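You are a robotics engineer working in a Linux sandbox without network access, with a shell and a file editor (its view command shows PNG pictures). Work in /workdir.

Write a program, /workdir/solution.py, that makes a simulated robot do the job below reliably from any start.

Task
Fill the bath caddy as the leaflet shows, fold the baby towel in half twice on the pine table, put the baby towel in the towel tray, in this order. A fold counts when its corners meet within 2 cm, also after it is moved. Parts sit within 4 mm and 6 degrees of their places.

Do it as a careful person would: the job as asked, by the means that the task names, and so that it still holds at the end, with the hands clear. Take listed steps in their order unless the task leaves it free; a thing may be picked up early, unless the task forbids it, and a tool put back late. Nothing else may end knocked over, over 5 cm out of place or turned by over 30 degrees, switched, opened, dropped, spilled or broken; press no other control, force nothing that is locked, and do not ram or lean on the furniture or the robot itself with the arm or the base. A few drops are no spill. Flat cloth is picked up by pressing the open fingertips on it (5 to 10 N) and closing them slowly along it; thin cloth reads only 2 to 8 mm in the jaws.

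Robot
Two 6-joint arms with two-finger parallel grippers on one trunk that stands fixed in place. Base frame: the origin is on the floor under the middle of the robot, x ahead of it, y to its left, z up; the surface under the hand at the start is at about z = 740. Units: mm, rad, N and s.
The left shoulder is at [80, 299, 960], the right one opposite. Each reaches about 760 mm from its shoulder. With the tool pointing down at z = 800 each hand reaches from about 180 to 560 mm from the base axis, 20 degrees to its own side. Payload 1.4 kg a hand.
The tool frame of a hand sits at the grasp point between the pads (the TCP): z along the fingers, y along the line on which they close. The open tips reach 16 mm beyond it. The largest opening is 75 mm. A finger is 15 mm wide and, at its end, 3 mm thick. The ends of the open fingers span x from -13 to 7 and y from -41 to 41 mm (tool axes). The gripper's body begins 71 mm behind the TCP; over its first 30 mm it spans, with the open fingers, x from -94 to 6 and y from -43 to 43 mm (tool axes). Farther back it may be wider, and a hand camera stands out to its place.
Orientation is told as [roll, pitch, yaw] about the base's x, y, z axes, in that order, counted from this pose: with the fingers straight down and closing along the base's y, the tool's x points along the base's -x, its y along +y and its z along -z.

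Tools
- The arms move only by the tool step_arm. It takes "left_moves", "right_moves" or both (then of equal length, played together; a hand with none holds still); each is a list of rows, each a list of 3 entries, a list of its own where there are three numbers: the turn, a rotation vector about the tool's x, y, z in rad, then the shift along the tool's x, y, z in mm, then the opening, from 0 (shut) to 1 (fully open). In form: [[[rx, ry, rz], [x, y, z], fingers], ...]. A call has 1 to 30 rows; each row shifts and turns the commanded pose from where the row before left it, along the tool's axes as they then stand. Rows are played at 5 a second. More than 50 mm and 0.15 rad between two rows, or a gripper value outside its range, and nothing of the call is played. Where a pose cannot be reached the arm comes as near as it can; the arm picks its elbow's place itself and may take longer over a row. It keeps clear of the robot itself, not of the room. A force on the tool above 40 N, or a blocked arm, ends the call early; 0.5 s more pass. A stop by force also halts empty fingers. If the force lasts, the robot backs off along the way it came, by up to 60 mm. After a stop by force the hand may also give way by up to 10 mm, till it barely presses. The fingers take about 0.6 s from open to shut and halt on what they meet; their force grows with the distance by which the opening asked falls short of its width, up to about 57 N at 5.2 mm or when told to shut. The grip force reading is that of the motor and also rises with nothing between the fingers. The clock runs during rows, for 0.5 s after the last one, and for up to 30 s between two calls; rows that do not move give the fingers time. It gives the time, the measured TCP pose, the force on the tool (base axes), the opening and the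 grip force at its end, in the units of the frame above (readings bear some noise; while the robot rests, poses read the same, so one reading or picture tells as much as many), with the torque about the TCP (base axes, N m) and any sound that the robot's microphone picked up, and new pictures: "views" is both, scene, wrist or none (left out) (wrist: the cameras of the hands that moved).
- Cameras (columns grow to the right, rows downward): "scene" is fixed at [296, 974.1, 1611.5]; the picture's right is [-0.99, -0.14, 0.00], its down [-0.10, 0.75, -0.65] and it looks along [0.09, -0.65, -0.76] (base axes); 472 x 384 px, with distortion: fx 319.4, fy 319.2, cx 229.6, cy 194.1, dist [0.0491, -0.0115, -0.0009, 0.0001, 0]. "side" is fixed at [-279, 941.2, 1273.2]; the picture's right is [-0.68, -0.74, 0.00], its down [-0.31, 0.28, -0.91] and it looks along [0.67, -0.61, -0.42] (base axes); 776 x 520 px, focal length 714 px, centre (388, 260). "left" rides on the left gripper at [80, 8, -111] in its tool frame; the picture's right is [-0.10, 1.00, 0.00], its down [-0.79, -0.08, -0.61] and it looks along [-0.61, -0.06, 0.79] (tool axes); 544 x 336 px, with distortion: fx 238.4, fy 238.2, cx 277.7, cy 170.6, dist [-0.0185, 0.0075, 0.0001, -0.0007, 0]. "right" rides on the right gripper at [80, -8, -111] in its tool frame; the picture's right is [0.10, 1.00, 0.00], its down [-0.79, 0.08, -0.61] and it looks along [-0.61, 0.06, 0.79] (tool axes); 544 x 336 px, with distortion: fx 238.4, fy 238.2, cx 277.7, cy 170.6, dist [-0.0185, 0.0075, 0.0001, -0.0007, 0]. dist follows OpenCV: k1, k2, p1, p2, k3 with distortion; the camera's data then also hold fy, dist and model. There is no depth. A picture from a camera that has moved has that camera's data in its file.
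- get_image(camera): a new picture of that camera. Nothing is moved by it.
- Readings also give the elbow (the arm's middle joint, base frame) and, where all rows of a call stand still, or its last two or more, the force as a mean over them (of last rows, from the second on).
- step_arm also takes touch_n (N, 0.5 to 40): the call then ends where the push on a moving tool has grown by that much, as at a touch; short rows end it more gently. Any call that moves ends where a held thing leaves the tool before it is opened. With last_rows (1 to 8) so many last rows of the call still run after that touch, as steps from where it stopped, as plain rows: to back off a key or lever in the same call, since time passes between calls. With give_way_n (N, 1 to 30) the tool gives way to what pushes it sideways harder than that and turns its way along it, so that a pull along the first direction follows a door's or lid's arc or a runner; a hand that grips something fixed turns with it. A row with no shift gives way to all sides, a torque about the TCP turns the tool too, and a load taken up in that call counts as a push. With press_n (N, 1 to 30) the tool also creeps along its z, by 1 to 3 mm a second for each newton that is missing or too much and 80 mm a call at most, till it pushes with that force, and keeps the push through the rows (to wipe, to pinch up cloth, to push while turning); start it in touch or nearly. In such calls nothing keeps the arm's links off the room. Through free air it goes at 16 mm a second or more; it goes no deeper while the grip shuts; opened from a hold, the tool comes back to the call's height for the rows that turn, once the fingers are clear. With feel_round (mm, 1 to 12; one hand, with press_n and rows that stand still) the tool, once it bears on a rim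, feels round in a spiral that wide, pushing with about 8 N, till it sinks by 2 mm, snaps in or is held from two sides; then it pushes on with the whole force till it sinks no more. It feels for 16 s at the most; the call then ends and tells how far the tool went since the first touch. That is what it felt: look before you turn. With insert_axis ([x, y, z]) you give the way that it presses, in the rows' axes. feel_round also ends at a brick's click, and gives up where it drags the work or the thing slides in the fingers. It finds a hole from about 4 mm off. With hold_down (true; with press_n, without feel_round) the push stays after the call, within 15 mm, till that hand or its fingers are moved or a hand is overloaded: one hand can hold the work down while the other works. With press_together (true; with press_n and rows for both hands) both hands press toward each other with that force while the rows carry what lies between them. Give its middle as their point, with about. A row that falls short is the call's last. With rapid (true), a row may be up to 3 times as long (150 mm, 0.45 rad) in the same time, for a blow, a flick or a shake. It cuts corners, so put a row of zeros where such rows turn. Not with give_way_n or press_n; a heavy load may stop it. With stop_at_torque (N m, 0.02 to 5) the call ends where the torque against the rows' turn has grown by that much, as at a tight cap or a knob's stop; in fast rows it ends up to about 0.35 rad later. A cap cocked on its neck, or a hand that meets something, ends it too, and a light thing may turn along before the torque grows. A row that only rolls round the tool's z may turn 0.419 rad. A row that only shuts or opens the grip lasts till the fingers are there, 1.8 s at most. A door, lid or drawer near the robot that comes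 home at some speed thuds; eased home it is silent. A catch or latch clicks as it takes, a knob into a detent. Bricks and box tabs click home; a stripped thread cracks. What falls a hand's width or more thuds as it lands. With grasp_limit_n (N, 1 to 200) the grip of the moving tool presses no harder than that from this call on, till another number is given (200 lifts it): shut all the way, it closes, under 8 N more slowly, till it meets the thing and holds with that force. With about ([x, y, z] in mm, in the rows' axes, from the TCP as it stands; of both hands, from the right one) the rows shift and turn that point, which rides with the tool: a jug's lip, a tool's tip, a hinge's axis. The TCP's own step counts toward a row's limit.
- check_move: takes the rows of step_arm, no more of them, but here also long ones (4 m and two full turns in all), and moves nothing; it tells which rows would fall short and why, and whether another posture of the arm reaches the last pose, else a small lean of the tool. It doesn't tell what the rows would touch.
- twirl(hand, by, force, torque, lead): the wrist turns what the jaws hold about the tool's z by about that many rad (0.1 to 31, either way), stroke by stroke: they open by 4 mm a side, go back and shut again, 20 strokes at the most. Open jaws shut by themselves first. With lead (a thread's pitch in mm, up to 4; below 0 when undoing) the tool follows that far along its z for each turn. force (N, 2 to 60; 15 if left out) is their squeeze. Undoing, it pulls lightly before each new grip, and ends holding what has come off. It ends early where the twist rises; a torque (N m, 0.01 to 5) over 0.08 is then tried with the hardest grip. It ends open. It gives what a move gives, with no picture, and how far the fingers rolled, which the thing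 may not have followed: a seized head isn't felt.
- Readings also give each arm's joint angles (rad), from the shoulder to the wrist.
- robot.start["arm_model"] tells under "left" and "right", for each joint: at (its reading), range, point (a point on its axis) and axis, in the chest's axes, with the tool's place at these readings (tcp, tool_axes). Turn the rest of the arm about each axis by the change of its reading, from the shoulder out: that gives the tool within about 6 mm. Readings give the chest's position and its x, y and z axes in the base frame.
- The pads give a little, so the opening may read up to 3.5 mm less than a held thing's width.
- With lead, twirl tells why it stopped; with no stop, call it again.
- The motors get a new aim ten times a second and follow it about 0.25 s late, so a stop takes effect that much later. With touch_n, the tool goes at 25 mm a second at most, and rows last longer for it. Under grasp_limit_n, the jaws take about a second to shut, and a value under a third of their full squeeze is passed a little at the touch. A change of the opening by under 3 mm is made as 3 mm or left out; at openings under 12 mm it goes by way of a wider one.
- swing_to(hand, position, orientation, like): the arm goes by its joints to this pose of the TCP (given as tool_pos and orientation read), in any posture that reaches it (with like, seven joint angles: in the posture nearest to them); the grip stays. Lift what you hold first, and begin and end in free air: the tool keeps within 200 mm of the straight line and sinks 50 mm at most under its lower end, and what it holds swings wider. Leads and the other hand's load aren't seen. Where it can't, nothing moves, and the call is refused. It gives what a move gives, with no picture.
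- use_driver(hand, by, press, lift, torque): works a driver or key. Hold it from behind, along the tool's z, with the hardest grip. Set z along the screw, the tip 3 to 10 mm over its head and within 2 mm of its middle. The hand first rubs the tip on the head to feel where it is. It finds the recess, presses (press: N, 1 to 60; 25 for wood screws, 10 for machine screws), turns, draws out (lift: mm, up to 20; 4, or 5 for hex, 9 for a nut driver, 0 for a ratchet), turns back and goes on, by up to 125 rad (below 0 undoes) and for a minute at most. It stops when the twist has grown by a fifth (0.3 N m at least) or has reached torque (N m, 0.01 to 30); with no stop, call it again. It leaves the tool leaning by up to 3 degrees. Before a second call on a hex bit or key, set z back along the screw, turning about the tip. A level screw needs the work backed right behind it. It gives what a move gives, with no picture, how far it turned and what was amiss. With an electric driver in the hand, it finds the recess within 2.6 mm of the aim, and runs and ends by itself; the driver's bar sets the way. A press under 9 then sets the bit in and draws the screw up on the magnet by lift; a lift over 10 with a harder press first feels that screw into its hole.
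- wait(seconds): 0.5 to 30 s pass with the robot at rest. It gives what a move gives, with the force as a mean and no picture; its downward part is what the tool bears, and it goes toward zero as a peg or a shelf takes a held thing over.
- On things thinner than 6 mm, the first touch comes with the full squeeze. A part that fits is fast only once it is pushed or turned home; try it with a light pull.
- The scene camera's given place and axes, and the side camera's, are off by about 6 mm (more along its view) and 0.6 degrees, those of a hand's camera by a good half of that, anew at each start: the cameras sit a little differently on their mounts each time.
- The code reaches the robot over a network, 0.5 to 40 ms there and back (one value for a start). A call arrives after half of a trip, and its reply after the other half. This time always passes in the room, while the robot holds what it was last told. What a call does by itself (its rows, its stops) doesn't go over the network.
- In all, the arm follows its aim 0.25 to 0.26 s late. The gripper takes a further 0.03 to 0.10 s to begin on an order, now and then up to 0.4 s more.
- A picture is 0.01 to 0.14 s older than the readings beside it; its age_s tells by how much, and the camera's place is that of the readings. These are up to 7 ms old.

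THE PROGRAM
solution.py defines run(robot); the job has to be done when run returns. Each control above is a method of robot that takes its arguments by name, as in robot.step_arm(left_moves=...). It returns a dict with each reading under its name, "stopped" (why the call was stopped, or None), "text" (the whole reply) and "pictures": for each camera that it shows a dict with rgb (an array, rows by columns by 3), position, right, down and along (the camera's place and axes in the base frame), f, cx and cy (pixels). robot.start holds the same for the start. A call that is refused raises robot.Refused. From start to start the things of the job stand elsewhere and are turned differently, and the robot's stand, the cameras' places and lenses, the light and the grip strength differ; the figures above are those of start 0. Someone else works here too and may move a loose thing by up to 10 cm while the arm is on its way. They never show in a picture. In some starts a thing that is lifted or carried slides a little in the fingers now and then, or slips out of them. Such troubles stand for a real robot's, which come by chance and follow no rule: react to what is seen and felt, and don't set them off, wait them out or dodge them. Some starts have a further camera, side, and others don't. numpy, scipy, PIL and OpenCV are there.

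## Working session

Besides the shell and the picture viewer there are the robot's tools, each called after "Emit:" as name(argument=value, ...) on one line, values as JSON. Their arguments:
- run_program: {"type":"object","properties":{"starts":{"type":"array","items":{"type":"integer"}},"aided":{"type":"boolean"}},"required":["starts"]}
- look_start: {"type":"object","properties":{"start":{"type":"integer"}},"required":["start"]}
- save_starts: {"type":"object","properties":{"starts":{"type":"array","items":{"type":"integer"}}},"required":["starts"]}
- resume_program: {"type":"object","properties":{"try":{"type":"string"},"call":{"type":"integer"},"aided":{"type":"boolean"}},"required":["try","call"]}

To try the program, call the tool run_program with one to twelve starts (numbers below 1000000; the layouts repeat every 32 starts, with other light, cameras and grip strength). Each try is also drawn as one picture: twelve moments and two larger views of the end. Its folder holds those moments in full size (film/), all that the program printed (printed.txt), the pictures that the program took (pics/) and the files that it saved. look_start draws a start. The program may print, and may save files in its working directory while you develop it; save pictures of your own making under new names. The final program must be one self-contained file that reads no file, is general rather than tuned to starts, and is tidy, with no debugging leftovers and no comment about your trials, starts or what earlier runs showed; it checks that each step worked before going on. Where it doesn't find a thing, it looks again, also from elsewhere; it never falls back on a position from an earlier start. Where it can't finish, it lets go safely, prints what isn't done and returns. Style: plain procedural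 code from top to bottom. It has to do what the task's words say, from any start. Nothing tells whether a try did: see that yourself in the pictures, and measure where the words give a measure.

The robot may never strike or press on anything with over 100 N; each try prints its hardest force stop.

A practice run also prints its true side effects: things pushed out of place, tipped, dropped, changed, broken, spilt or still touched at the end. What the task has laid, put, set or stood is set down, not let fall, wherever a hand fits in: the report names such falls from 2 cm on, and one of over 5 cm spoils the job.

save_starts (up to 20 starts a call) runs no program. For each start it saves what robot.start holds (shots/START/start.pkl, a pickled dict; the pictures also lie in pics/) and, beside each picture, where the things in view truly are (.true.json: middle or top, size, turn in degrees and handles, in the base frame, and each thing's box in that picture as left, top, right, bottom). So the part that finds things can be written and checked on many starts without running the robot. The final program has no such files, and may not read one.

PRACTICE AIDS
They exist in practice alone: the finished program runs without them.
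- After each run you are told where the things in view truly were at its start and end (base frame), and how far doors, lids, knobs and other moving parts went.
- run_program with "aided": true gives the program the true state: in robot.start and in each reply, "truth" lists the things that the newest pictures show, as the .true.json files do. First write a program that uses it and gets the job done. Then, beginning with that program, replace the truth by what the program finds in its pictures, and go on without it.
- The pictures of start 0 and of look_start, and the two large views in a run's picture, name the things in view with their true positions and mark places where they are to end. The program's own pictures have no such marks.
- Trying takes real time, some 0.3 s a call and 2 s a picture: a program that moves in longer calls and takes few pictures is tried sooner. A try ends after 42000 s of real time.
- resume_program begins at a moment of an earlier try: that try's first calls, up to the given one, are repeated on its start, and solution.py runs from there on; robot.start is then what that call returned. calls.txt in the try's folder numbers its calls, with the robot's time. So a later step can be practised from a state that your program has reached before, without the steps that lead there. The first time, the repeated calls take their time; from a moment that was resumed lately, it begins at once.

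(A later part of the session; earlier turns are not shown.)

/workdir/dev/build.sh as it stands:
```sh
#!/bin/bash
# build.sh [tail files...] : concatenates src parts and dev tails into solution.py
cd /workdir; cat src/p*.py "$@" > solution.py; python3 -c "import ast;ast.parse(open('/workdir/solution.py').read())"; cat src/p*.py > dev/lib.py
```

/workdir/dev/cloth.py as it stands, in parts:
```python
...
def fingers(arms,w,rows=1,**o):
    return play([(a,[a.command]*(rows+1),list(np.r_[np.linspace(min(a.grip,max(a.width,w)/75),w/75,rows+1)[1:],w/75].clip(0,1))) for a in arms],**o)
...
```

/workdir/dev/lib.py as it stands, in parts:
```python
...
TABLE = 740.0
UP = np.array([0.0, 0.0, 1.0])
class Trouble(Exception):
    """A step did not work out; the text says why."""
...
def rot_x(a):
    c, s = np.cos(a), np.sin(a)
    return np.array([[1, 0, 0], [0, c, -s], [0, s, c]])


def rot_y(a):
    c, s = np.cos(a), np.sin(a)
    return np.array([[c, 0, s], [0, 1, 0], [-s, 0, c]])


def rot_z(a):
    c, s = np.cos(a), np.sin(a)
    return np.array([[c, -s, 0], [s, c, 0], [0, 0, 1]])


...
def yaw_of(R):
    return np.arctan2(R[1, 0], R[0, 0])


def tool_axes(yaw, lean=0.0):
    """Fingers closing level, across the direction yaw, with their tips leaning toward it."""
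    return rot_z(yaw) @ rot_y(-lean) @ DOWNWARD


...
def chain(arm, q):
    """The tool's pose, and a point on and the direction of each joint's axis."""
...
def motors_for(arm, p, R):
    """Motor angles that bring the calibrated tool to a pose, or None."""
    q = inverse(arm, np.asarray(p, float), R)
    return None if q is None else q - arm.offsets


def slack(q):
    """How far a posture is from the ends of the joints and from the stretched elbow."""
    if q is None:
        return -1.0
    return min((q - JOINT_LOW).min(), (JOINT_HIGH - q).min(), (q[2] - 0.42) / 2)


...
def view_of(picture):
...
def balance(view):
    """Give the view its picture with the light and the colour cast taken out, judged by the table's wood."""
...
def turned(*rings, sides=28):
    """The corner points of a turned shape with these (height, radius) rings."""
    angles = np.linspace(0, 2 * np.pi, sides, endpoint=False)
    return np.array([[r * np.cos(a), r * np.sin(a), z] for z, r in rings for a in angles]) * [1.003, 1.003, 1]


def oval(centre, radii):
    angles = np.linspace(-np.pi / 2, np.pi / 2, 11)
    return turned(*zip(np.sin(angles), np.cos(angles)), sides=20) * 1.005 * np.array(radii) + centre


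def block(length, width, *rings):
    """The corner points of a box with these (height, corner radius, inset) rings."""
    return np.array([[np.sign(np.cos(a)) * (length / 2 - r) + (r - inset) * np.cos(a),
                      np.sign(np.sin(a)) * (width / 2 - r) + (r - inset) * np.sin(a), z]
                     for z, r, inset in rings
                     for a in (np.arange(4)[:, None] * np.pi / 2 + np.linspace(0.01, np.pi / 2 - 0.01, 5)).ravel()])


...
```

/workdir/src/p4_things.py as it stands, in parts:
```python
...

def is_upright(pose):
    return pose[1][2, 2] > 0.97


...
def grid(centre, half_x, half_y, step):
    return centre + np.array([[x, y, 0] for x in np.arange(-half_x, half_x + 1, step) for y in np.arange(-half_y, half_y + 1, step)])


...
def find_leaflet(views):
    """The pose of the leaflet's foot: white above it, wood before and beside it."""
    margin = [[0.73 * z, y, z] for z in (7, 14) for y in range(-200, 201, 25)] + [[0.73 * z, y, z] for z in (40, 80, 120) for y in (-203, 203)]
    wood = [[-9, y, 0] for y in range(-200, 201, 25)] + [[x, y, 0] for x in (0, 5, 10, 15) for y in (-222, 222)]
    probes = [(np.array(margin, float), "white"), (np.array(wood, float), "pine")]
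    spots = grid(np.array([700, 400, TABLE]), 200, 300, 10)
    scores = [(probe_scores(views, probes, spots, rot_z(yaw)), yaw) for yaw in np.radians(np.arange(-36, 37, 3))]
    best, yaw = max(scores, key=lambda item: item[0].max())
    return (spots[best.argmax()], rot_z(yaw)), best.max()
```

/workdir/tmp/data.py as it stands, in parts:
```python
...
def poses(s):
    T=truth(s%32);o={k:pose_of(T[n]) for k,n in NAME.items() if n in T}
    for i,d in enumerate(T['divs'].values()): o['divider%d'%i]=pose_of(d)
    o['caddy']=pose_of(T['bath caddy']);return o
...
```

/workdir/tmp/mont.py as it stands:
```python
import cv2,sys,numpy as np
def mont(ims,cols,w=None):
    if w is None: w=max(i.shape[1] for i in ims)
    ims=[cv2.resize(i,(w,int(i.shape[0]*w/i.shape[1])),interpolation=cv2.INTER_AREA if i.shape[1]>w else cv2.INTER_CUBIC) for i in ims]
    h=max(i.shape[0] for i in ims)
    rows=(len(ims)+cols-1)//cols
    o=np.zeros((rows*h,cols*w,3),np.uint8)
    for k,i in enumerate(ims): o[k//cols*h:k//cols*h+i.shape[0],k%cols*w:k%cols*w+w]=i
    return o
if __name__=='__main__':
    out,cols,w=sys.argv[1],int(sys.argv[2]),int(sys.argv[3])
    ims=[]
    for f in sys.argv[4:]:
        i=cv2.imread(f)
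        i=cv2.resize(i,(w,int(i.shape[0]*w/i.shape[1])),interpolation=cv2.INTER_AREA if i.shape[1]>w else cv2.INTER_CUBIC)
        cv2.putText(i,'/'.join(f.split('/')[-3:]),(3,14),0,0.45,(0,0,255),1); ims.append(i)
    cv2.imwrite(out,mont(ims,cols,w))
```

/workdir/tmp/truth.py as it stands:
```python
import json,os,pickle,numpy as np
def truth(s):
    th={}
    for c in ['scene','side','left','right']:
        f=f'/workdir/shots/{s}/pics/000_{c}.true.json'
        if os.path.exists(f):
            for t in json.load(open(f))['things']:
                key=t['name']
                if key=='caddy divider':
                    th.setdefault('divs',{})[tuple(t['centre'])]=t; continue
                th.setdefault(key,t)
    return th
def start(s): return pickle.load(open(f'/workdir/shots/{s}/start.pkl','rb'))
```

View /workdir/tmp/a.png

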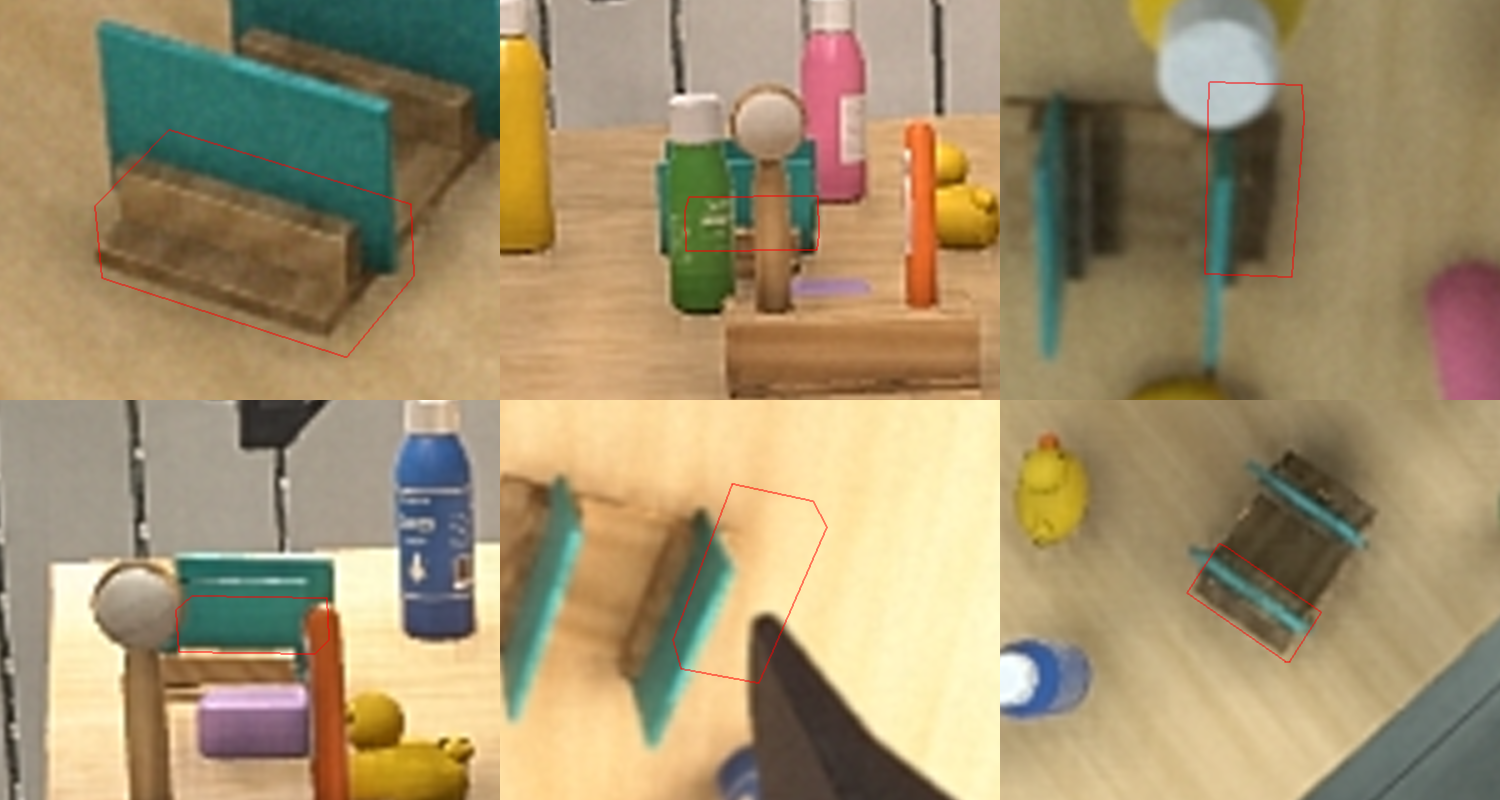

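```bash
cd /workdir && python3 - <<'E'
import re
s=open('src/p4_things.py').read()
head=s[:s.index('def is_upright')]
rest=s[s.index('def is_upright'):]
head='''
# ---------------------------------------------------------------- the things
# Each has its frame at the middle of its foot. A solid is a rounded box: the x and y of its
# middle, its half length and width, its corner radius, its foot and its top. A grip is the
# point that is held, how far the tips reach past it, the width there, the directions in which
# the jaws may close and how little it is liked. A release is a lift and a tilt off the place.

FLOOR = 4.0
YAWS = 24
ANY_WAY, ACROSS_Y, ACROSS_X = range(YAWS), (0, YAWS // 2), (YAWS // 4, 3 * YAWS // 4)


def new_thing(name, place, parts, solids, grips, **traits):
    traits = dict(dict(alike=YAWS, socket=False, foot=0.0, stand=None, squeeze=15.0, releases=[], fallen=[rot_x(np.pi / 2)]), **traits)
    return Record(name=name, place=np.array([*place, FLOOR]), parts=parts, solids=solids, grips=grips,
                  pose=None, placed=False, **traits)


def bottle(name, colours, x, r, h):
    body = turned((0, r - 1.5), (1.5, r), (h - 40, r), (h - 31, 0.73 * r + 2.7), (h - 23.5, 0.36 * r + 6.4), (h - 18, 9.7))
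    return new_thing(name, (x, 40), [(body, colours), (turned((h - 18, 12), (h - 2, 12), (h, 10)), "white")],
                     [(0, 0, r, r, r, 0, h - 32), (0, 0, *[r / 2 + 6.5] * 3, 0, h - 22), (0, 0, 12, 12, 12, 0, h)],
                     [((0, 0, h - 47), 14, 2 * r, ANY_WAY, 0), ((0, 0, h - 9), 8, 24, ANY_WAY, 4)], socket=True)


def divider(name, x):
    return new_thing(name, (x, -29), [(block(4, 74, (0, 0.3, 0), (46, 0.3, 0)), "teal")], [(0, 0, 2, 37, 0, 0, 46)],
                     [((0, 0, 35), 12, 4, ACROSS_X, 0)], alike=2, socket=True, foot=6.0, stand=(0, 0, 9, 28, 0, -6, 15),
                     squeeze=25.0, fallen=[rot_y(np.pi / 2)])


def leaflet_parts():
    """The things for the caddy, in the leaflet's order."""
    body = np.maximum(oval((0, 0, 13.7), (25.5, 18.7, 18.4)), [-99, -99, 0])
    return [
        divider("first divider", -55), divider("second divider", 21),
        new_thing("soap", (-93, -29), [(block(52, 36, (0, 12, 1.5), (3, 12, 0.6), (12, 12, 0), (23, 12, 1.9)), "lilac")],
                  [(0, 0, 26, 18, 10, 0, 24)], [((0, 0, 12), 8, 36, ACROSS_Y, 0), ((0, 0, 14), 5, 52, ACROSS_X, 1)],
                  alike=2, squeeze=12.0, releases=[(9, rot_y(-0.12)), (13, rot_y(-0.12)), (18, rot_y(-0.08))]),
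        new_thing("cream jar", (-17, -29), [(turned((34, 22.7), (44, 22.7), (46, 20.5)), "red"), (turned((0, 22.2), (34, 22.2)), "white")],
                  [(0, 0, 23, 23, 23, 0, 47)], [((0, 0, 38), 10, 46, ANY_WAY, 0)], fallen=[rot_x(np.pi / 2), rot_x(np.pi)]),
        new_thing("duck", (59, -29), [(body, "yellow"), (oval((11, 0, 37), [12] * 3), "yellow"), (oval((-21.3, 0, 25.6), [5.6] * 3), "yellow"),
                                      (oval((25.3, 0, 34.8), (4.9, 5.8, 2.6)), "orange")],
                  [(0, 0, 26, 19, 19, 0, 27), (11, 0, 12, 12, 12, 0, 49)],
                  [((0, 0, 14), 10, 37, ACROSS_Y, 0), ((11, 0, 37), 6, 24, [k for k in ANY_WAY if k % 12 not in (4, 5, 6, 7, 8)], 3)],
                  alike=1, squeeze=8.0, fallen=[rot_x(1.4), rot_x(-1.4)]),
        bottle("bath foam bottle", "yellow white", -101, 20, 125), bottle("shampoo bottle", "blue", -45, 18.5, 118),
        bottle("body milk bottle", "pink white", 11, 17, 108), bottle("massage oil bottle", "green", 67, 15, 98),
        new_thing("thermometer", (116, 37), [(turned((0, 6.25), (99, 6.25), (102.5, 5), (104, 3.5)), "orange")], [(0, 0, 6.5, 6.5, 6.5, 0, 104)],
                  [((0, 0, 60), 12, 13, ANY_WAY, 0), ((0, 0, 88), 12, 13, ANY_WAY, 2)], socket=True, foot=5.0, stand=(0, 0, 22, 22, 22, -5, 27)),
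        new_thing("hairbrush", (116, -35), [(oval((8.5, 0, 106), (7.4, 13, 10.5)), "white"), (oval((0, 0, 104), (6.2, 15.7, 15.7)), "beech"),
                                            (turned((0, 7.25), (80, 7.25), (88, 4.8)), "beech")],
                  [(0, 0, 7.5, 7.5, 7.5, 0, 88), (4, 0, 11, 15, 6, 88, 120)], [((3.5, 0, 104), 14, 20, ACROSS_X, 0)],
                  alike=1, socket=True, foot=5.0, stand=(0, 0, 22, 22, 22, -5, 27), fallen=[rot_y(-np.pi / 2), rot_y(np.pi / 2)])]


CADDY_SOLIDS = [(0, 40, 133, 31, 0, 0, 40), (115, 0, 18, 71, 0, 0, 40), (0, -69, 133, 2, 0, 0, 33), (-131, 0, 2, 71, 0, 0, 33),
                *[(x, y, 7, 3.5, 0, 0, 33) for x in (-55, 21) for y in (-63.5, 5.5)]]
LEAFLET_SLOPE = 0.47
LEAFLET_SOLID = (100, 0, 100, 212, 0, 0, 300)
ROBOT_SOLIDS = [(40, 0, 120, 435, 0, 780, 864), (60, 300, 55, 55, 50, 860, 1000), (60, -300, 55, 55, 50, 860, 1000)]


'''
rest=rest.replace('0.73 * z','LEAFLET_SLOPE * z')
open('src/p4_things.py','w').write(head+rest)
E
cat > src/p5_plan.py <<'E'


# ------------------------------------------------------------------ planning

LEANS = np.arange(-1.3, 1.31, 0.1)
APPROACH = 70.0
GRIP_GAP, RELEASE_GAP = 7.0, 2.0
PALM = np.array([[x, y, -70, 17] for x in (-79, -56, -32, -9) for y in (-28, 0, 28)] + [[-44, 0, z, 33] for z in (-100, -130, -166)]
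                + [[x, 8, -125, 16] for x in (5, 30, 55)] + [[88, 8, -118, 23]], float)


def finger_spheres(opening):
    """Spheres (x, y, z, radius) that fill the two fingers."""
    spheres = []
    for z in (14.5, 10, 5, 0, -6, -13, -21, -30, -40, -52):
        radius = np.interp(z, [-47, -27, -7, 3, 16], [23, 15, 9, 6, 3]) / 2
        back = np.interp(z, [-48, -42, -33, -7, 16], [-93, -63, -45, -23, -5])
        spheres += [[x, side * (opening / 2 + radius), z, radius] for side in (1, -1)
                    for x in np.linspace(back + radius, 7 - radius, int((7 - back) / max(2 * radius, 7)) + 2)]
    return np.array(spheres)


def hand_spheres(opening):
    return np.vstack([finger_spheres(opening), PALM])


def arm_spheres(arm, q, spheres):
    """The tool's spheres and those of the wrist and forearm, in the room."""
    p, R, points, axes = chain(arm, q + arm.offsets)
    links = [[*points[4] - 63 * axes[4], 42], [*points[3], 48], [*0.7 * points[3] + 0.3 * points[2], 45]]
    return np.vstack([np.c_[spheres[:, :3] @ R.T + p, spheres[:, 3]], links])


def gather(bodies):
    """The solids of (pose, solids) pairs as arrays."""
    rows = [(p + R @ [x, y, (foot + top) / 2], R, (length, width, (top - foot) / 2), radius)
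            for (p, R), solids in bodies for x, y, length, width, radius, foot, top in solids]
    return Record(**dict(zip(("middles", "axes", "halves", "radii"), map(np.array, zip(*rows)))))


def obstacles(world, but=None):
    bodies = [((np.zeros(3), np.eye(3)), ROBOT_SOLIDS), (world.caddy, CADDY_SOLIDS), *world.stands.values()]
    if world.leaflet is not None:
        bodies.append(((world.leaflet[0], world.leaflet[1] @ rot_y(np.arctan(LEAFLET_SLOPE))), [LEAFLET_SOLID]))
    return gather(bodies + [(thing.pose, thing.solids) for thing in world.things if thing is not but and thing.pose is not None])


def clearance(spheres, solids):
    """The least gap between any sphere and any solid."""
    over = np.abs((spheres[None, :, :3] - solids.middles[:, None]) @ solids.axes) - solids.halves[:, None]
    x, y, z = over[..., 0] + solids.radii[:, None], over[..., 1] + solids.radii[:, None], over[..., 2]
    side = np.hypot(x.clip(0), y.clip(0)) + np.minimum(np.maximum(x, y), 0) - solids.radii[:, None]
    return (np.hypot(side.clip(0), z.clip(0)) + np.minimum(np.maximum(side, z), 0) - spheres[:, 3]).min()


def lowest(spheres):
    return (spheres[:, 2] - spheres[:, 3]).min()


def compose(a, b):
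    return a[0] + a[1] @ b[0], a[1] @ b[1]


def invert(pose):
    return -pose[1].T @ pose[0], pose[1].T


def grasps_of(thing):
    """Every way to hold a thing, with the tool's pose in the thing's frame."""
    own = gather([((np.zeros(3), np.eye(3)), thing.solids)])
    grasps = []
    for number, (point, bite, width, ways, dislike) in enumerate(thing.grips):
        for way in ways:
            for step, lean in enumerate(LEANS):
                R = tool_axes(2 * np.pi * way / YAWS, lean)
                p = point - R[:, 2] * (16 - bite)
                if clearance(np.c_[PALM[:, :3] @ R.T + p, PALM[:, 3]], own) > 1:
                    grasps.append(Record(key=(number, way, step), tool=(p, R), point=np.array(point, float), width=width, dislike=dislike))
    return grasps


def grasp_cost(arm, solids, pose, grasp, gap, lift):
    """How awkward it is to come to a thing at this pose with open jaws, and to lift it; inf if it can't be done."""
    p, R = compose(pose, grasp.tool)
    if R[2, 2] > -0.2 or abs(R[2, 1]) > 0.3:
        return np.inf
    postures = []
    for offset in (0 * UP, lift * UP, -APPROACH * R[:, 2], lift / 2 * UP, -APPROACH / 2 * R[:, 2]):
        postures.append(motors_for(arm, p + offset, R))
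        if slack(postures[-1]) < 0.035:
            return np.inf
    spheres = np.vstack([arm_spheres(arm, q, grasp.spheres[gap]) for q in postures])
    free, room = clearance(spheres, solids), min(map(slack, postures))
    if free < 0 or lowest(spheres) < TABLE + 0.5:
        return np.inf
    return ((max(10 - free, 0) / 3) ** 2 + (max(0.15 - room, 0) / 0.07) ** 2 + (max(1.15 - min(q[2] for q in postures), 0) / 0.25) ** 2
            + 3 * (1 + R[2, 2]) * (3 if R[2, 0] > 0 else 1) + (postures[0][5] / 2) ** 2)
E
cat > tmp/z7.py <<'E'
from data import *
import time
KEYS=['divider0','divider1','soap','jar','duck','yellow','blue','pink','green','thermometer','brush']
for s in range(32):
    T=truth(s);b=T['brush block'];P=poses(s);Rb=rot_z(np.radians(b['yaw']))
    print(s,((P['brush'][0]-b['centre'])@Rb)[:2],((P['thermometer'][0]-b['centre'])@Rb)[:2],np.linalg.norm(P['divider0'][0]-P['divider1'][0]).round(),end=' ; ')
E
dev/build.sh; cd tmp; python3 z7.py
```

```text
0 [  0.28 -31.4 ] [-0.29 31.14] 52.0 ; Traceback (most recent call last):
  File "/workdir/tmp/z7.py", line 5, in <module>
    T=truth(s);b=T['brush block'];P=poses(s);Rb=rot_z(np.radians(b['yaw']))
                 ~^^^^^^^^^^^^^^^
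KeyError: 'brush block'
```

```bash
cd /workdir && python3 - <<'E'
s=open('src/p5_plan.py').read()
s=s.replace('''grasps.append(Record(key=(number, way, step), tool=(p, R), point=np.array(point, float), width=width, dislike=dislike))''',
'''grasps.append(Record(key=(number, way, step), tool=(p, R), point=np.array(point, float), width=width, dislike=dislike))''')
s=s.replace("def grasp_cost(arm, solids, pose, grasp, gap, lift):","def grasp_cost(arm, solids, pose, grasp, spheres, lift):")
s=s.replace("arm_spheres(arm, q, grasp.spheres[gap])","arm_spheres(arm, q, spheres)")
s+='''

def grasp_costs(arm, solids, pose, grasps, gap, lift):
    hands = {width: hand_spheres(min(width + 2 * gap, 75)) for width in {grasp.width for grasp in grasps}}
    return np.array([grasp_cost(arm, solids, pose, grasp, hands[grasp.width], lift) for grasp in grasps])


def ways_to_put(arm, solids, thing, grasps, pose, lift):
    """For each grasp, the cost of setting the thing at a pose or at the best one that is alike, and that pose."""
    costs = dict(zip((grasp.key for grasp in grasps), grasp_costs(arm, solids, pose, grasps, RELEASE_GAP, lift)))
    best = [min((costs.get((number, (way + turn) % YAWS, step), np.inf), turn) for turn in range(0, YAWS, YAWS // thing.alike))
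            for number, way, step in (grasp.key for grasp in grasps)]
    return np.array([cost for cost, _ in best]), [(pose[0], pose[1] @ rot_z(2 * np.pi * turn / YAWS)) for _, turn in best]


def place_of(world, thing):
    return compose(world.caddy, (thing.place, np.eye(3)))


def plan_transfer(arm, world, thing):
    """The grasp for a thing and the pose to bring it to: its place or, where no grasp does for both, a halt on the way."""
    solids, grasps = obstacles(world, but=thing), grasps_of(thing)
    dislikes = np.array([grasp.dislike for grasp in grasps])
    picks = grasp_costs(arm, solids, thing.pose, grasps, GRIP_GAP, 45) + dislikes
    puts = []
    for lift, tilt in [(0, np.eye(3)), *thing.releases]:
        costs, poses = ways_to_put(arm, solids, thing, grasps, compose(place_of(world, thing), (lift * UP, tilt)), 50 - lift)
        puts.append((costs + lift / 3, poses))
    plans = [Record(cost=(picks + costs).min(), grasp=grasps[k], goal=poses[k], final=True)
             for costs, poses in puts for k in [(picks + costs).argmin()]]
    last = np.min([costs for costs, _ in puts], 0) + dislikes
    if min(plan.cost for plan in plans) > 12 + picks.min() + last.min():
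        for halt in halts(world, thing, solids):
            costs, poses = ways_to_put(arm, solids, thing, grasps, halt, 30)
            k = (picks + costs).argmin()
            if np.isfinite(picks[k] + costs[k]):
                onward = (grasp_costs(arm, solids, halt, grasps, GRIP_GAP, 45) + last).min()
                plans.append(Record(cost=picks[k] + costs[k] + onward + 8, grasp=grasps[k], goal=poses[k], final=False))
    plan = min(plans, key=lambda plan: plan.cost)
    if not np.isfinite(plan.cost):
        raise Trouble("no way to grip the " + thing.name + " was found")
    return plan


def halts(world, thing, solids):
    """Standing poses at which a thing may be gripped anew: where it stands, or at a free spot near the robot."""
    spots = [thing.pose[0]] if is_upright(thing.pose) else []
    if not (thing.foot and spots):
        free = [(min(clearance(np.array([[*spot + 20 * UP, 0]]), solids), 90) - 0.1 * np.linalg.norm(spot[:2] - [350, 350]), spot)
                for spot in grid(np.array([410, 480, TABLE]), 80, 200, 20)]
        spots.append(max(free, key=lambda item: item[0])[1])
    return [(spot, rot_z(yaw)) for spot in spots for yaw in np.arange(0, 2 * np.pi / thing.alike - 0.01, np.pi / 6)]
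'''
open('src/p5_plan.py','w').write(s)
s=open('src/p4_things.py').read()
s=s.replace("alike=1, socket=True, foot=5.0, stand=(0, 0, 22, 22, 22, -5, 27)","alike=1, socket=True, foot=5.0, stand=(0, 31, 22, 52, 0, -5, 27)")
open('src/p4_things.py','w').write(s)
E
cat > tmp/z7.py <<'E'
from data import *
import time
KEYS=['divider0','divider1','soap','jar','duck','yellow','blue','pink','green','thermometer','brush']
def mkworld(s):
    P=poses(s);th=leaflet_parts()
    for t,k in zip(th,KEYS): t.pose=P[k] if t.alike<3 else (P[k][0],np.eye(3))
    st=start(s);V=[balance(view_of(st['pictures']['scene']))];lf=find_leaflet(V)[0]
    return Record(caddy=P['caddy'],things=th,leaflet=lf,stands={t.name:(t.pose,[t.stand]) for t in th if t.stand}),P
arm=Record(side=1,hand='left',shift=np.zeros(3),offsets=np.zeros(6))
if __name__=='__main__':
  for s in map(int,sys.argv[1:]):
    w,P=mkworld(s);o=[];t0=time.time()
    for t in w.things:
        for n in range(3):
            try: pl=plan_transfer(arm,w,t)
            except Trouble: o.append(t.name[:5]+' NONE');break
            g=pl.grasp;o.append('%s%s %.0f g%d l%.1f%s'%(t.name[:5],'' if pl.final else '>',pl.cost,g.key[0],LEANS[g.key[2]],' +%.0f'%(pl.goal[0][2]-744) if pl.final and pl.goal[0][2]>745 else ''))
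            t.pose=pl.goal
            if pl.final:break
        t.pose=place_of(w,t)
    print(s,((P['thermometer'][0]-P['brush'][0])@P['brush'][1])[1].round(),'%.0fs'%(time.time()-t0),'|'.join(o),flush=True)
E
dev/build.sh; cd tmp; (python3 z7.py $(seq 0 2 31) > o1.txt 2>&1 & python3 z7.py $(seq 1 2 31) > o2.txt 2>&1; wait); cat o1.txt o2.txt | sort -n
```

```text
0 63.0 6s first 1 g0 l0.1|secon 1 g0 l0.1|soap 3 g0 l0.3|cream 1 g0 l0.3|duck 3 g1 l0.1|bath  1 g0 l0.5|shamp 1 g0 l0.6|body  2 g0 l0.7|massa 4 g1 l0.4|therm 0 g0 l0.3|hairb 0 g0 l0.1
1 62.0 6s first 0 g0 l0.0|secon 1 g0 l0.0|soap 3 g0 l0.0|cream 2 g0 l0.6|duck 4 g1 l0.1|bath  1 g0 l0.6|shamp 1 g0 l0.3|body  1 g0 l0.3|massa 6 g1 l0.8|therm 1 g0 l0.4|hairb 0 g0 l0.2
2 62.0 6s first 1 g0 l0.0|secon 1 g0 l0.0|soap 8 g0 l0.5|cream 1 g0 l0.3|duck 4 g0 l0.2|bath  1 g0 l0.4|shamp 1 g0 l0.6|body  1 g0 l0.6|massa 4 g1 l0.3|therm 0 g0 l0.1|hairb 0 g0 l0.0
3 62.0 6s first 1 g0 l0.0|secon 1 g0 l0.1|soap 4 g0 l0.0|cream 2 g0 l0.7|duck 3 g0 l0.1|bath  1 g0 l0.4|shamp 1 g0 l0.6|body  2 g0 l0.7|massa 5 g1 l0.5|therm 1 g0 l0.5|hairb 0 g0 l0.3
4 62.0 7s first 1 g0 l0.1|secon 1 g0 l0.1|soap> 16 g1 l-0.1|soap 3 g0 l0.3|cream 3 g0 l0.7|duck 3 g1 l0.1|bath  1 g0 l0.6|shamp 1 g0 l0.6|body  1 g0 l0.6|massa 5 g1 l0.5|therm 1 g0 l0.4|hairb 0 g0 l0.2
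5 62.0 7s first 1 g0 l0.0|secon 1 g0 l0.0|soap 3 g0 l0.3|cream 1 g0 l0.3|duck 3 g0 l0.2|bath  1 g0 l0.7|shamp 1 g0 l0.3|body  0 g0 l0.1|massa 4 g1 l0.4|therm 0 g0 l0.2|hairb 0 g0 l0.0
6 62.0 7s first 1 g0 l0.1|secon 1 g0 l0.1|soap 2 g0 l0.0|cream 1 g0 l0.3|duck 4 g1 l0.2|bath  2 g0 l0.7|shamp 2 g0 l0.7|body  2 g0 l0.8|massa 5 g1 l0.5|therm 0 g0 l0.1|hairb> 10 g0 l0.0|hairb 1 g0 l0.4
7 62.0 6s first 1 g0 l0.1|secon 1 g0 l0.0|soap 15 g0 l0.6 +9|cream 1 g0 l0.3|duck 4 g1 l0.4|bath  2 g0 l0.7|shamp 1 g0 l0.7|body  2 g0 l0.7|massa 4 g1 l0.3|therm 0 g0 l0.1|hairb 0 g0 l0.0
8 63.0 5s first NONE|secon 2 g0 l0.4|soap> 18 g0 l0.0|soap 10 g0 l0.8 +9|cream 23 g0 l0.9|duck 4 g1 l0.4|bath  3 g0 l1.0|shamp 5 g0 l1.1|body  1 g0 l0.7|massa 6 g1 l0.8|therm 1 g0 l0.5|hairb 0 g0 l0.3
9 62.0 8s first 1 g0 l0.1|secon 1 g0 l0.1|soap 2 g0 l0.0|cream 1 g0 l0.3|duck 5 g1 l0.3|bath  1 g0 l0.5|shamp 1 g0 l0.3|body  1 g0 l0.6|massa 4 g1 l0.0|therm 0 g0 l0.1|hairb> 9 g0 l0.0|hairb 1 g0 l0.3
10 61.0 5s first 1 g0 l0.1|secon 1 g0 l0.0|soap 3 g0 l0.0|cream 16 g0 l1.0|duck 4 g1 l0.0|bath  3 g0 l1.0|shamp 1 g0 l0.6|body  1 g0 l0.6|massa 4 g1 l0.3|therm 0 g0 l0.3|hairb 0 g0 l0.1
11 62.0 5s first 2 g0 l0.4|secon 2 g0 l0.4|soap NONE|cream 2 g0 l0.4|duck 5 g1 l0.4|bath  2 g0 l0.7|shamp 3 g0 l1.0|body  2 g0 l0.8|massa 5 g1 l0.7|therm 2 g0 l0.7|hairb 1 g0 l0.4
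12 62.0 7s first 2 g0 l0.3|secon 1 g0 l0.2|soap 3 g0 l0.0|cream 1 g0 l0.3|duck 4 g1 l0.3|bath  2 g0 l0.9|shamp 3 g0 l0.9|body  2 g0 l0.7|massa 5 g1 l0.5|therm 0 g0 l0.1|hairb> 10 g0 l-0.1|hairb 1 g0 l0.5
13 62.0 10s first 1 g0 l0.2|secon 1 g0 l0.1|soap 3 g0 l0.2|cream 1 g0 l0.3|duck> 22 g1 l0.7|duck 3 g1 l0.0|bath  1 g0 l0.4|shamp 1 g0 l0.6|body  1 g0 l0.6|massa 5 g1 l0.7|therm 0 g0 l0.4|hairb 0 g0 l0.2
14 62.0 6s first 1 g0 l0.1|secon 2 g0 l0.5|soap 2 g0 l0.0|cream 1 g0 l0.3|duck 3 g1 l0.1|bath  0 g0 l0.3|shamp 1 g0 l0.5|body  8 g0 l1.1|massa 5 g1 l0.5|therm 0 g0 l0.1|hairb 0 g0 l0.0
15 62.0 8s first 2 g0 l0.3|secon 2 g0 l0.4|soap NONE|cream 1 g0 l0.0|duck 4 g1 l0.0|bath  2 g0 l0.7|shamp 0 g0 l0.1|body  1 g0 l0.3|massa 5 g1 l0.5|therm 0 g0 l0.0|hairb> 9 g0 l0.0|hairb 1 g0 l0.1
16 62.0 6s first 1 g0 l0.0|secon 1 g0 l0.0|soap 4 g0 l0.3|cream 1 g0 l0.0|duck 3 g1 l0.0|bath  1 g0 l0.6|shamp 4 g0 l1.1|body  1 g0 l0.5|massa 5 g1 l0.5|therm 0 g0 l0.1|hairb 0 g0 l0.0
17 62.0 8s first 1 g0 l0.3|secon 1 g0 l0.2|soap 5 g0 l0.4|cream 1 g0 l0.3|duck 3 g0 l0.1|bath  1 g0 l0.5|shamp 0 g0 l0.2|body  0 g0 l0.2|massa 4 g1 l0.1|therm 0 g0 l0.1|hairb> 10 g0 l0.0|hairb 1 g0 l0.4
18 62.0 7s first 2 g0 l0.3|secon 1 g0 l0.1|soap 4 g0 l0.4|cream 1 g0 l0.0|duck 3 g1 l0.0|bath  4 g0 l1.1|shamp 1 g0 l0.5|body  1 g0 l0.3|massa 4 g1 l0.2|therm 0 g0 l0.2|hairb> 9 g0 l-0.3|hairb 0 g0 l0.0
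19 63.0 5s first 1 g0 l0.2|secon 1 g0 l0.2|soap 12 g0 l0.8 +9|cream 1 g0 l0.3|duck 5 g1 l0.5|bath  2 g0 l0.9|shamp 3 g0 l1.0|body  2 g0 l0.7|massa 5 g1 l0.5|therm 1 g0 l0.4|hairb 0 g0 l0.3
20 62.0 7s first 1 g0 l0.0|secon 1 g0 l0.2|soap> 14 g1 l0.7|soap 3 g0 l0.1|cream 1 g0 l0.3|duck 4 g1 l-0.1|bath  0 g0 l0.3|shamp 1 g0 l0.4|body  3 g0 l0.9|massa 5 g1 l0.5|therm 2 g0 l0.6|hairb 1 g0 l0.5
21 62.0 7s first 1 g0 l0.0|secon 1 g0 l0.0|soap 3 g0 l0.0|cream 1 g0 l0.0|duck 4 g0 l0.4|bath  0 g0 l0.3|shamp 1 g0 l0.3|body  0 g0 l0.0|massa 5 g1 l0.6|therm 0 g0 l0.0|hairb 1 g0 l-0.2
22 62.0 7s first 1 g0 l0.2|secon 1 g0 l0.2|soap 17 g1 l0.6 +18|cream 1 g0 l0.3|duck 4 g1 l0.3|bath  0 g0 l0.0|shamp 0 g0 l0.2|body  2 g0 l0.7|massa 6 g1 l0.8|therm 0 g0 l0.2|hairb> 10 g0 l0.0|hairb 1 g0 l0.5
23 62.0 7s first 1 g0 l0.0|secon 1 g0 l0.0|soap NONE|cream 1 g0 l0.3|duck 3 g0 l0.1|bath  1 g0 l0.5|shamp 1 g0 l0.5|body  1 g0 l0.4|massa 4 g1 l0.1|therm 0 g0 l0.1|hairb 0 g0 l0.0
24 62.0 7s first 1 g0 l0.2|secon 1 g0 l0.0|soap 2 g0 l0.0|cream 1 g0 l0.0|duck 3 g1 l0.0|bath  0 g0 l0.2|shamp 0 g0 l0.2|body  1 g0 l0.6|massa 4 g1 l0.4|therm 0 g0 l0.2|hairb 0 g0 l0.1
25 62.0 6s first 1 g0 l0.0|secon 1 g0 l0.0|soap 8 g0 l0.7 +9|cream 1 g0 l0.3|duck 4 g0 l0.2|bath  1 g0 l0.6|shamp 3 g0 l1.0|body  1 g0 l0.4|massa 4 g1 l0.2|therm 0 g0 l0.1|hairb 0 g0 l0.0
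26 62.0 7s first 2 g0 l0.3|secon 1 g0 l0.1|soap 3 g0 l0.3|cream 3 g0 l0.7|duck 3 g0 l0.1|bath  1 g0 l0.5|shamp 0 g0 l0.2|body  0 g0 l0.1|massa 4 g1 l0.4|therm 0 g0 l0.1|hairb 0 g0 l0.0
27 62.0 7s first 1 g0 l0.0|secon 0 g0 l0.0|soap 6 g0 l0.5|cream 1 g0 l0.3|duck 3 g1 l0.0|bath  0 g0 l0.3|shamp 0 g0 l0.1|body  1 g0 l0.6|massa 5 g1 l0.6|therm 0 g0 l0.1|hairb 0 g0 l0.0
28 62.0 7s first 0 g0 l0.0|secon 0 g0 l0.0|soap 3 g0 l0.0|cream 2 g0 l0.6|duck 4 g1 l0.0|bath  0 g0 l0.3|shamp 2 g0 l0.7|body  1 g0 l0.2|massa 5 g1 l0.5|therm 0 g0 l0.1|hairb 0 g0 l0.0
29 62.0 7s first 1 g0 l0.1|secon 0 g0 l0.0|soap 4 g0 l0.4|cream 1 g0 l0.3|duck 4 g1 l0.0|bath  0 g0 l0.1|shamp 2 g0 l0.7|body  1 g0 l0.6|massa 4 g1 l0.2|therm 0 g0 l0.1|hairb 0 g0 l0.0
30 62.0 5s first 1 g0 l0.1|secon 1 g0 l0.1|soap 3 g0 l0.3|cream 1 g0 l0.3|duck 3 g1 l0.2|bath  5 g0 l1.3|shamp 4 g0 l0.9|body  2 g0 l0.7|massa 5 g1 l0.5|therm 1 g0 l0.5|hairb 0 g0 l0.3
31 62.0 6s first 4 g0 l0.7|secon 1 g0 l0.1|soap> 14 g1 l0.6|soap 2 g0 l0.1|cream 1 g0 l0.3|duck 3 g1 l0.0|bath  8 g1 l1.2|shamp 3 g0 l0.9|body  2 g0 l0.6|massa 4 g1 l0.3|therm 0 g0 l0.3|hairb 0 g0 l0.1
```

```bash
cd /workdir && sed -i 's/\[((0, 0, h - 47), 14, 2 \* r, ANY_WAY, 0)/[((0, 0, max(h - 48, 54)), 11, 2 * r, ANY_WAY, 0)/' src/p4_things.py && dev/build.sh && cd tmp && cat > z8.py <<'E'
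from z7 import *
from mont import mont
ims=[]
for s,i in[(8,0),(11,2),(15,2),(23,2),(7,2),(22,2)]:
    w,P=mkworld(s)
    for t in w.things[:i]: t.pose=place_of(w,t)
    t=w.things[i];so=obstacles(w,t);G=grasps_of(t)
    pk=grasp_costs(arm,so,t.pose,G,GRIP_GAP,45)
    print(s,t.name,t.pose[0],np.degrees(yaw_of(t.pose[1])).round(),'picks',[(g.key[:2],LEANS[g.key[2]].round(1),round(c)) for g,c in zip(G,pk) if np.isfinite(c)][::3])
    for lift,tilt in[(0,np.eye(3)),*t.releases]:
        c=grasp_costs(arm,so,compose(place_of(w,t),(lift*UP,tilt)),G,RELEASE_GAP,50-lift)
        print('   ',place_of(w,t)[0],lift,[(g.key[:2],LEANS[g.key[2]].round(1),round(x)) for g,x in zip(G,c) if np.isfinite(x)][::2])
    ims.append(start(s)['pictures']['scene']['rgb'][60:,:330,::-1])
cv2.imwrite('a.png',mont(ims,3,500))
E
python3 z8.py | sed 's/np.float64//g'
```

```text
8 first divider [377. 646. 746.] -93.0 picks [((0, 6), (0.0), 3), ((0, 6), (0.3), 1), ((0, 6), (0.6), 2), ((0, 6), (0.9), 2)]
    [600.56 486.6  744.  ] 0 []
11 soap [550. 559. 740.] 12.0 picks []
    [577. 443. 744.] 0 [((0, 12), (0.5), 9)]
    [577. 443. 744.] 9 [((0, 12), (0.6), 9), ((0, 12), (0.8), 6)]
    [577. 443. 744.] 13 [((0, 12), (0.6), 9), ((0, 12), (0.8), 6), ((0, 12), (1.0), 15), ((1, 6), (0.4), 12)]
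    [577. 443. 744.] 18 [((0, 0), (-0.3), 20), ((0, 12), (0.7), 6), ((0, 12), (0.9), 7), ((1, 6), (0.3), 9), ((1, 6), (0.5), 8), ((1, 6), (0.7), 9), ((1, 6), (0.9), 12)]
15 soap [467. 737. 740.] 118.0 picks []
    [476.71 279.45 744.  ] 0 [((0, 0), (0.1), 10), ((0, 0), (0.3), 3), ((0, 0), (0.5), 7), ((0, 12), (0.0), 2), ((0, 12), (0.2), 3), ((0, 12), (0.4), 3), ((0, 12), (0.6), 6)]
    [476.71 279.45 744.  ] 9 [((0, 0), (-0.2), 11), ((0, 0), (0.0), 1), ((0, 0), (0.2), 1), ((0, 12), (-0.3), 12), ((0, 12), (-0.1), 3), ((0, 12), (0.1), 1), ((0, 12), (0.3), 1), ((0, 12), (0.5), 1), ((0, 12), (0.7), 2), ((0, 12), (0.9), 8)]
    [476.71 279.45 744.  ] 13 [((0, 0), (-0.2), 7), ((0, 0), (0.0), 1), ((0, 0), (0.2), 1), ((0, 12), (-0.3), 7), ((0, 12), (-0.1), 1), ((0, 12), (0.1), 0), ((0, 12), (0.3), 1), ((0, 12), (0.5), 1), ((0, 12), (0.7), 1), ((0, 12), (0.9), 4), ((1, 18), (-0.1), 13), ((1, 18), (0.1), 11), ((1, 18), (0.3), 11)]
    [476.71 279.45 744.  ] 18 [((0, 0), (-0.3), 11), ((0, 0), (-0.1), 1), ((0, 0), (0.1), 1), ((0, 0), (0.3), 1), ((0, 12), (-0.4), 4), ((0, 12), (-0.2), 1), ((0, 12), (0.0), 0), ((0, 12), (0.2), 0), ((0, 12), (0.4), 1), ((0, 12), (0.6), 1), ((0, 12), (0.8), 1), ((0, 12), (1.0), 12), ((1, 18), (0.0), 6), ((1, 18), (0.2), 6), ((1, 18), (0.4), 7), ((1, 18), (0.6), 10)]
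23 soap [528. 684. 740.] 104.0 picks []
    [426. 409. 744.] 0 [((0, 0), (0.1), 10), ((0, 0), (0.3), 4), ((0, 12), (-0.1), 5), ((0, 12), (0.1), 2), ((0, 12), (0.3), 3), ((0, 12), (0.5), 4)]
    [426. 409. 744.] 9 [((0, 0), (-0.2), 11), ((0, 0), (0.0), 1), ((0, 0), (0.2), 2), ((0, 12), (-0.2), 7), ((0, 12), (0.0), 1), ((0, 12), (0.2), 1), ((0, 12), (0.4), 1), ((0, 12), (0.6), 1), ((0, 12), (0.8), 3)]
    [426. 409. 744.] 13 [((0, 0), (-0.2), 7), ((0, 0), (0.0), 1), ((0, 0), (0.2), 2), ((0, 12), (-0.2), 3), ((0, 12), (0.0), 0), ((0, 12), (0.2), 0), ((0, 12), (0.4), 1), ((0, 12), (0.6), 1), ((0, 12), (0.8), 2), ((0, 12), (1.0), 11), ((1, 6), (0.0), 11), ((1, 6), (0.2), 11), ((1, 6), (0.4), 11)]
    [426. 409. 744.] 18 [((0, 0), (-0.3), 12), ((0, 0), (-0.1), 1), ((0, 0), (0.1), 1), ((0, 0), (0.3), 3), ((0, 12), (-0.4), 4), ((0, 12), (-0.2), 1), ((0, 12), (0.0), 0), ((0, 12), (0.2), 0), ((0, 12), (0.4), 1), ((0, 12), (0.6), 1), ((0, 12), (0.8), 1), ((0, 12), (1.0), 12), ((1, 6), (-0.1), 6), ((1, 6), (0.1), 6), ((1, 6), (0.3), 6), ((1, 6), (0.5), 8), ((1, 6), (0.7), 9), ((1, 6), (0.9), 12)]
7 soap [393. 764. 740.] -64.0 picks [((0, 0), (-0.4), 14)]
    [430. 501. 744.] 0 [((0, 12), (-0.1), 5), ((0, 12), (0.1), 2), ((0, 12), (0.3), 3), ((0, 12), (0.5), 4)]
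    [430. 501. 744.] 9 [((0, 0), (-0.2), 11), ((0, 12), (-0.1), 3), ((0, 12), (0.1), 1), ((0, 12), (0.3), 1), ((0, 12), (0.5), 1), ((0, 12), (0.7), 2), ((0, 12), (0.9), 8)]
    [430. 501. 744.] 13 [((0, 0), (-0.2), 8), ((0, 12), (-0.2), 11), ((0, 12), (0.0), 0), ((0, 12), (0.2), 0), ((0, 12), (0.4), 0), ((0, 12), (0.6), 1), ((0, 12), (0.8), 1), ((0, 12), (1.0), 11), ((1, 6), (0.0), 11), ((1, 6), (0.2), 11), ((1, 6), (0.4), 11)]
    [430. 501. 744.] 18 [((0, 0), (-0.3), 12), ((0, 0), (-0.1), 2), ((0, 12), (-0.2), 2), ((0, 12), (0.0), 0), ((0, 12), (0.2), 0), ((0, 12), (0.4), 0), ((0, 12), (0.6), 1), ((0, 12), (0.8), 1), ((0, 12), (1.0), 12), ((1, 6), (0.0), 6), ((1, 6), (0.2), 6), ((1, 6), (0.4), 7), ((1, 6), (0.6), 8), ((1, 6), (0.8), 10)]
22 soap [515. 666. 740.] 168.0 picks [((0, 12), (0.7), 12), ((1, 18), (0.6), 2)]
    [537.62 295.52 744.  ] 0 [((0, 0), (0.1), 10), ((0, 0), (0.3), 3), ((0, 0), (0.5), 5), ((0, 0), (0.7), 11), ((0, 12), (0.0), 3), ((0, 12), (0.2), 3), ((0, 12), (0.4), 4), ((0, 12), (0.6), 7)]
    [537.62 295.52 744.  ] 9 [((0, 0), (-0.2), 11), ((0, 0), (0.0), 1), ((0, 0), (0.2), 2), ((0, 0), (0.4), 3), ((0, 12), (-0.3), 14), ((0, 12), (-0.1), 4), ((0, 12), (0.1), 1), ((0, 12), (0.3), 1), ((0, 12), (0.5), 2), ((0, 12), (0.7), 3), ((0, 12), (0.9), 13)]
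    [537.62 295.52 744.  ] 13 [((0, 0), (-0.2), 7), ((0, 0), (0.0), 1), ((0, 0), (0.2), 1), ((0, 0), (0.4), 2), ((0, 12), (-0.3), 10), ((0, 12), (-0.1), 2), ((0, 12), (0.1), 1), ((0, 12), (0.3), 1), ((0, 12), (0.5), 1), ((0, 12), (0.7), 2), ((0, 12), (0.9), 9), ((1, 18), (0.2), 11), ((1, 18), (0.4), 11)]
    [537.62 295.52 744.  ] 18 [((0, 0), (-0.3), 12), ((0, 0), (-0.1), 1), ((0, 0), (0.1), 1), ((0, 0), (0.3), 2), ((0, 0), (0.5), 3), ((0, 12), (-0.3), 4), ((0, 12), (-0.1), 1), ((0, 12), (0.1), 1), ((0, 12), (0.3), 1), ((0, 12), (0.5), 1), ((0, 12), (0.7), 2), ((1, 18), (0.1), 7), ((1, 18), (0.3), 6), ((1, 18), (0.5), 8)]
```

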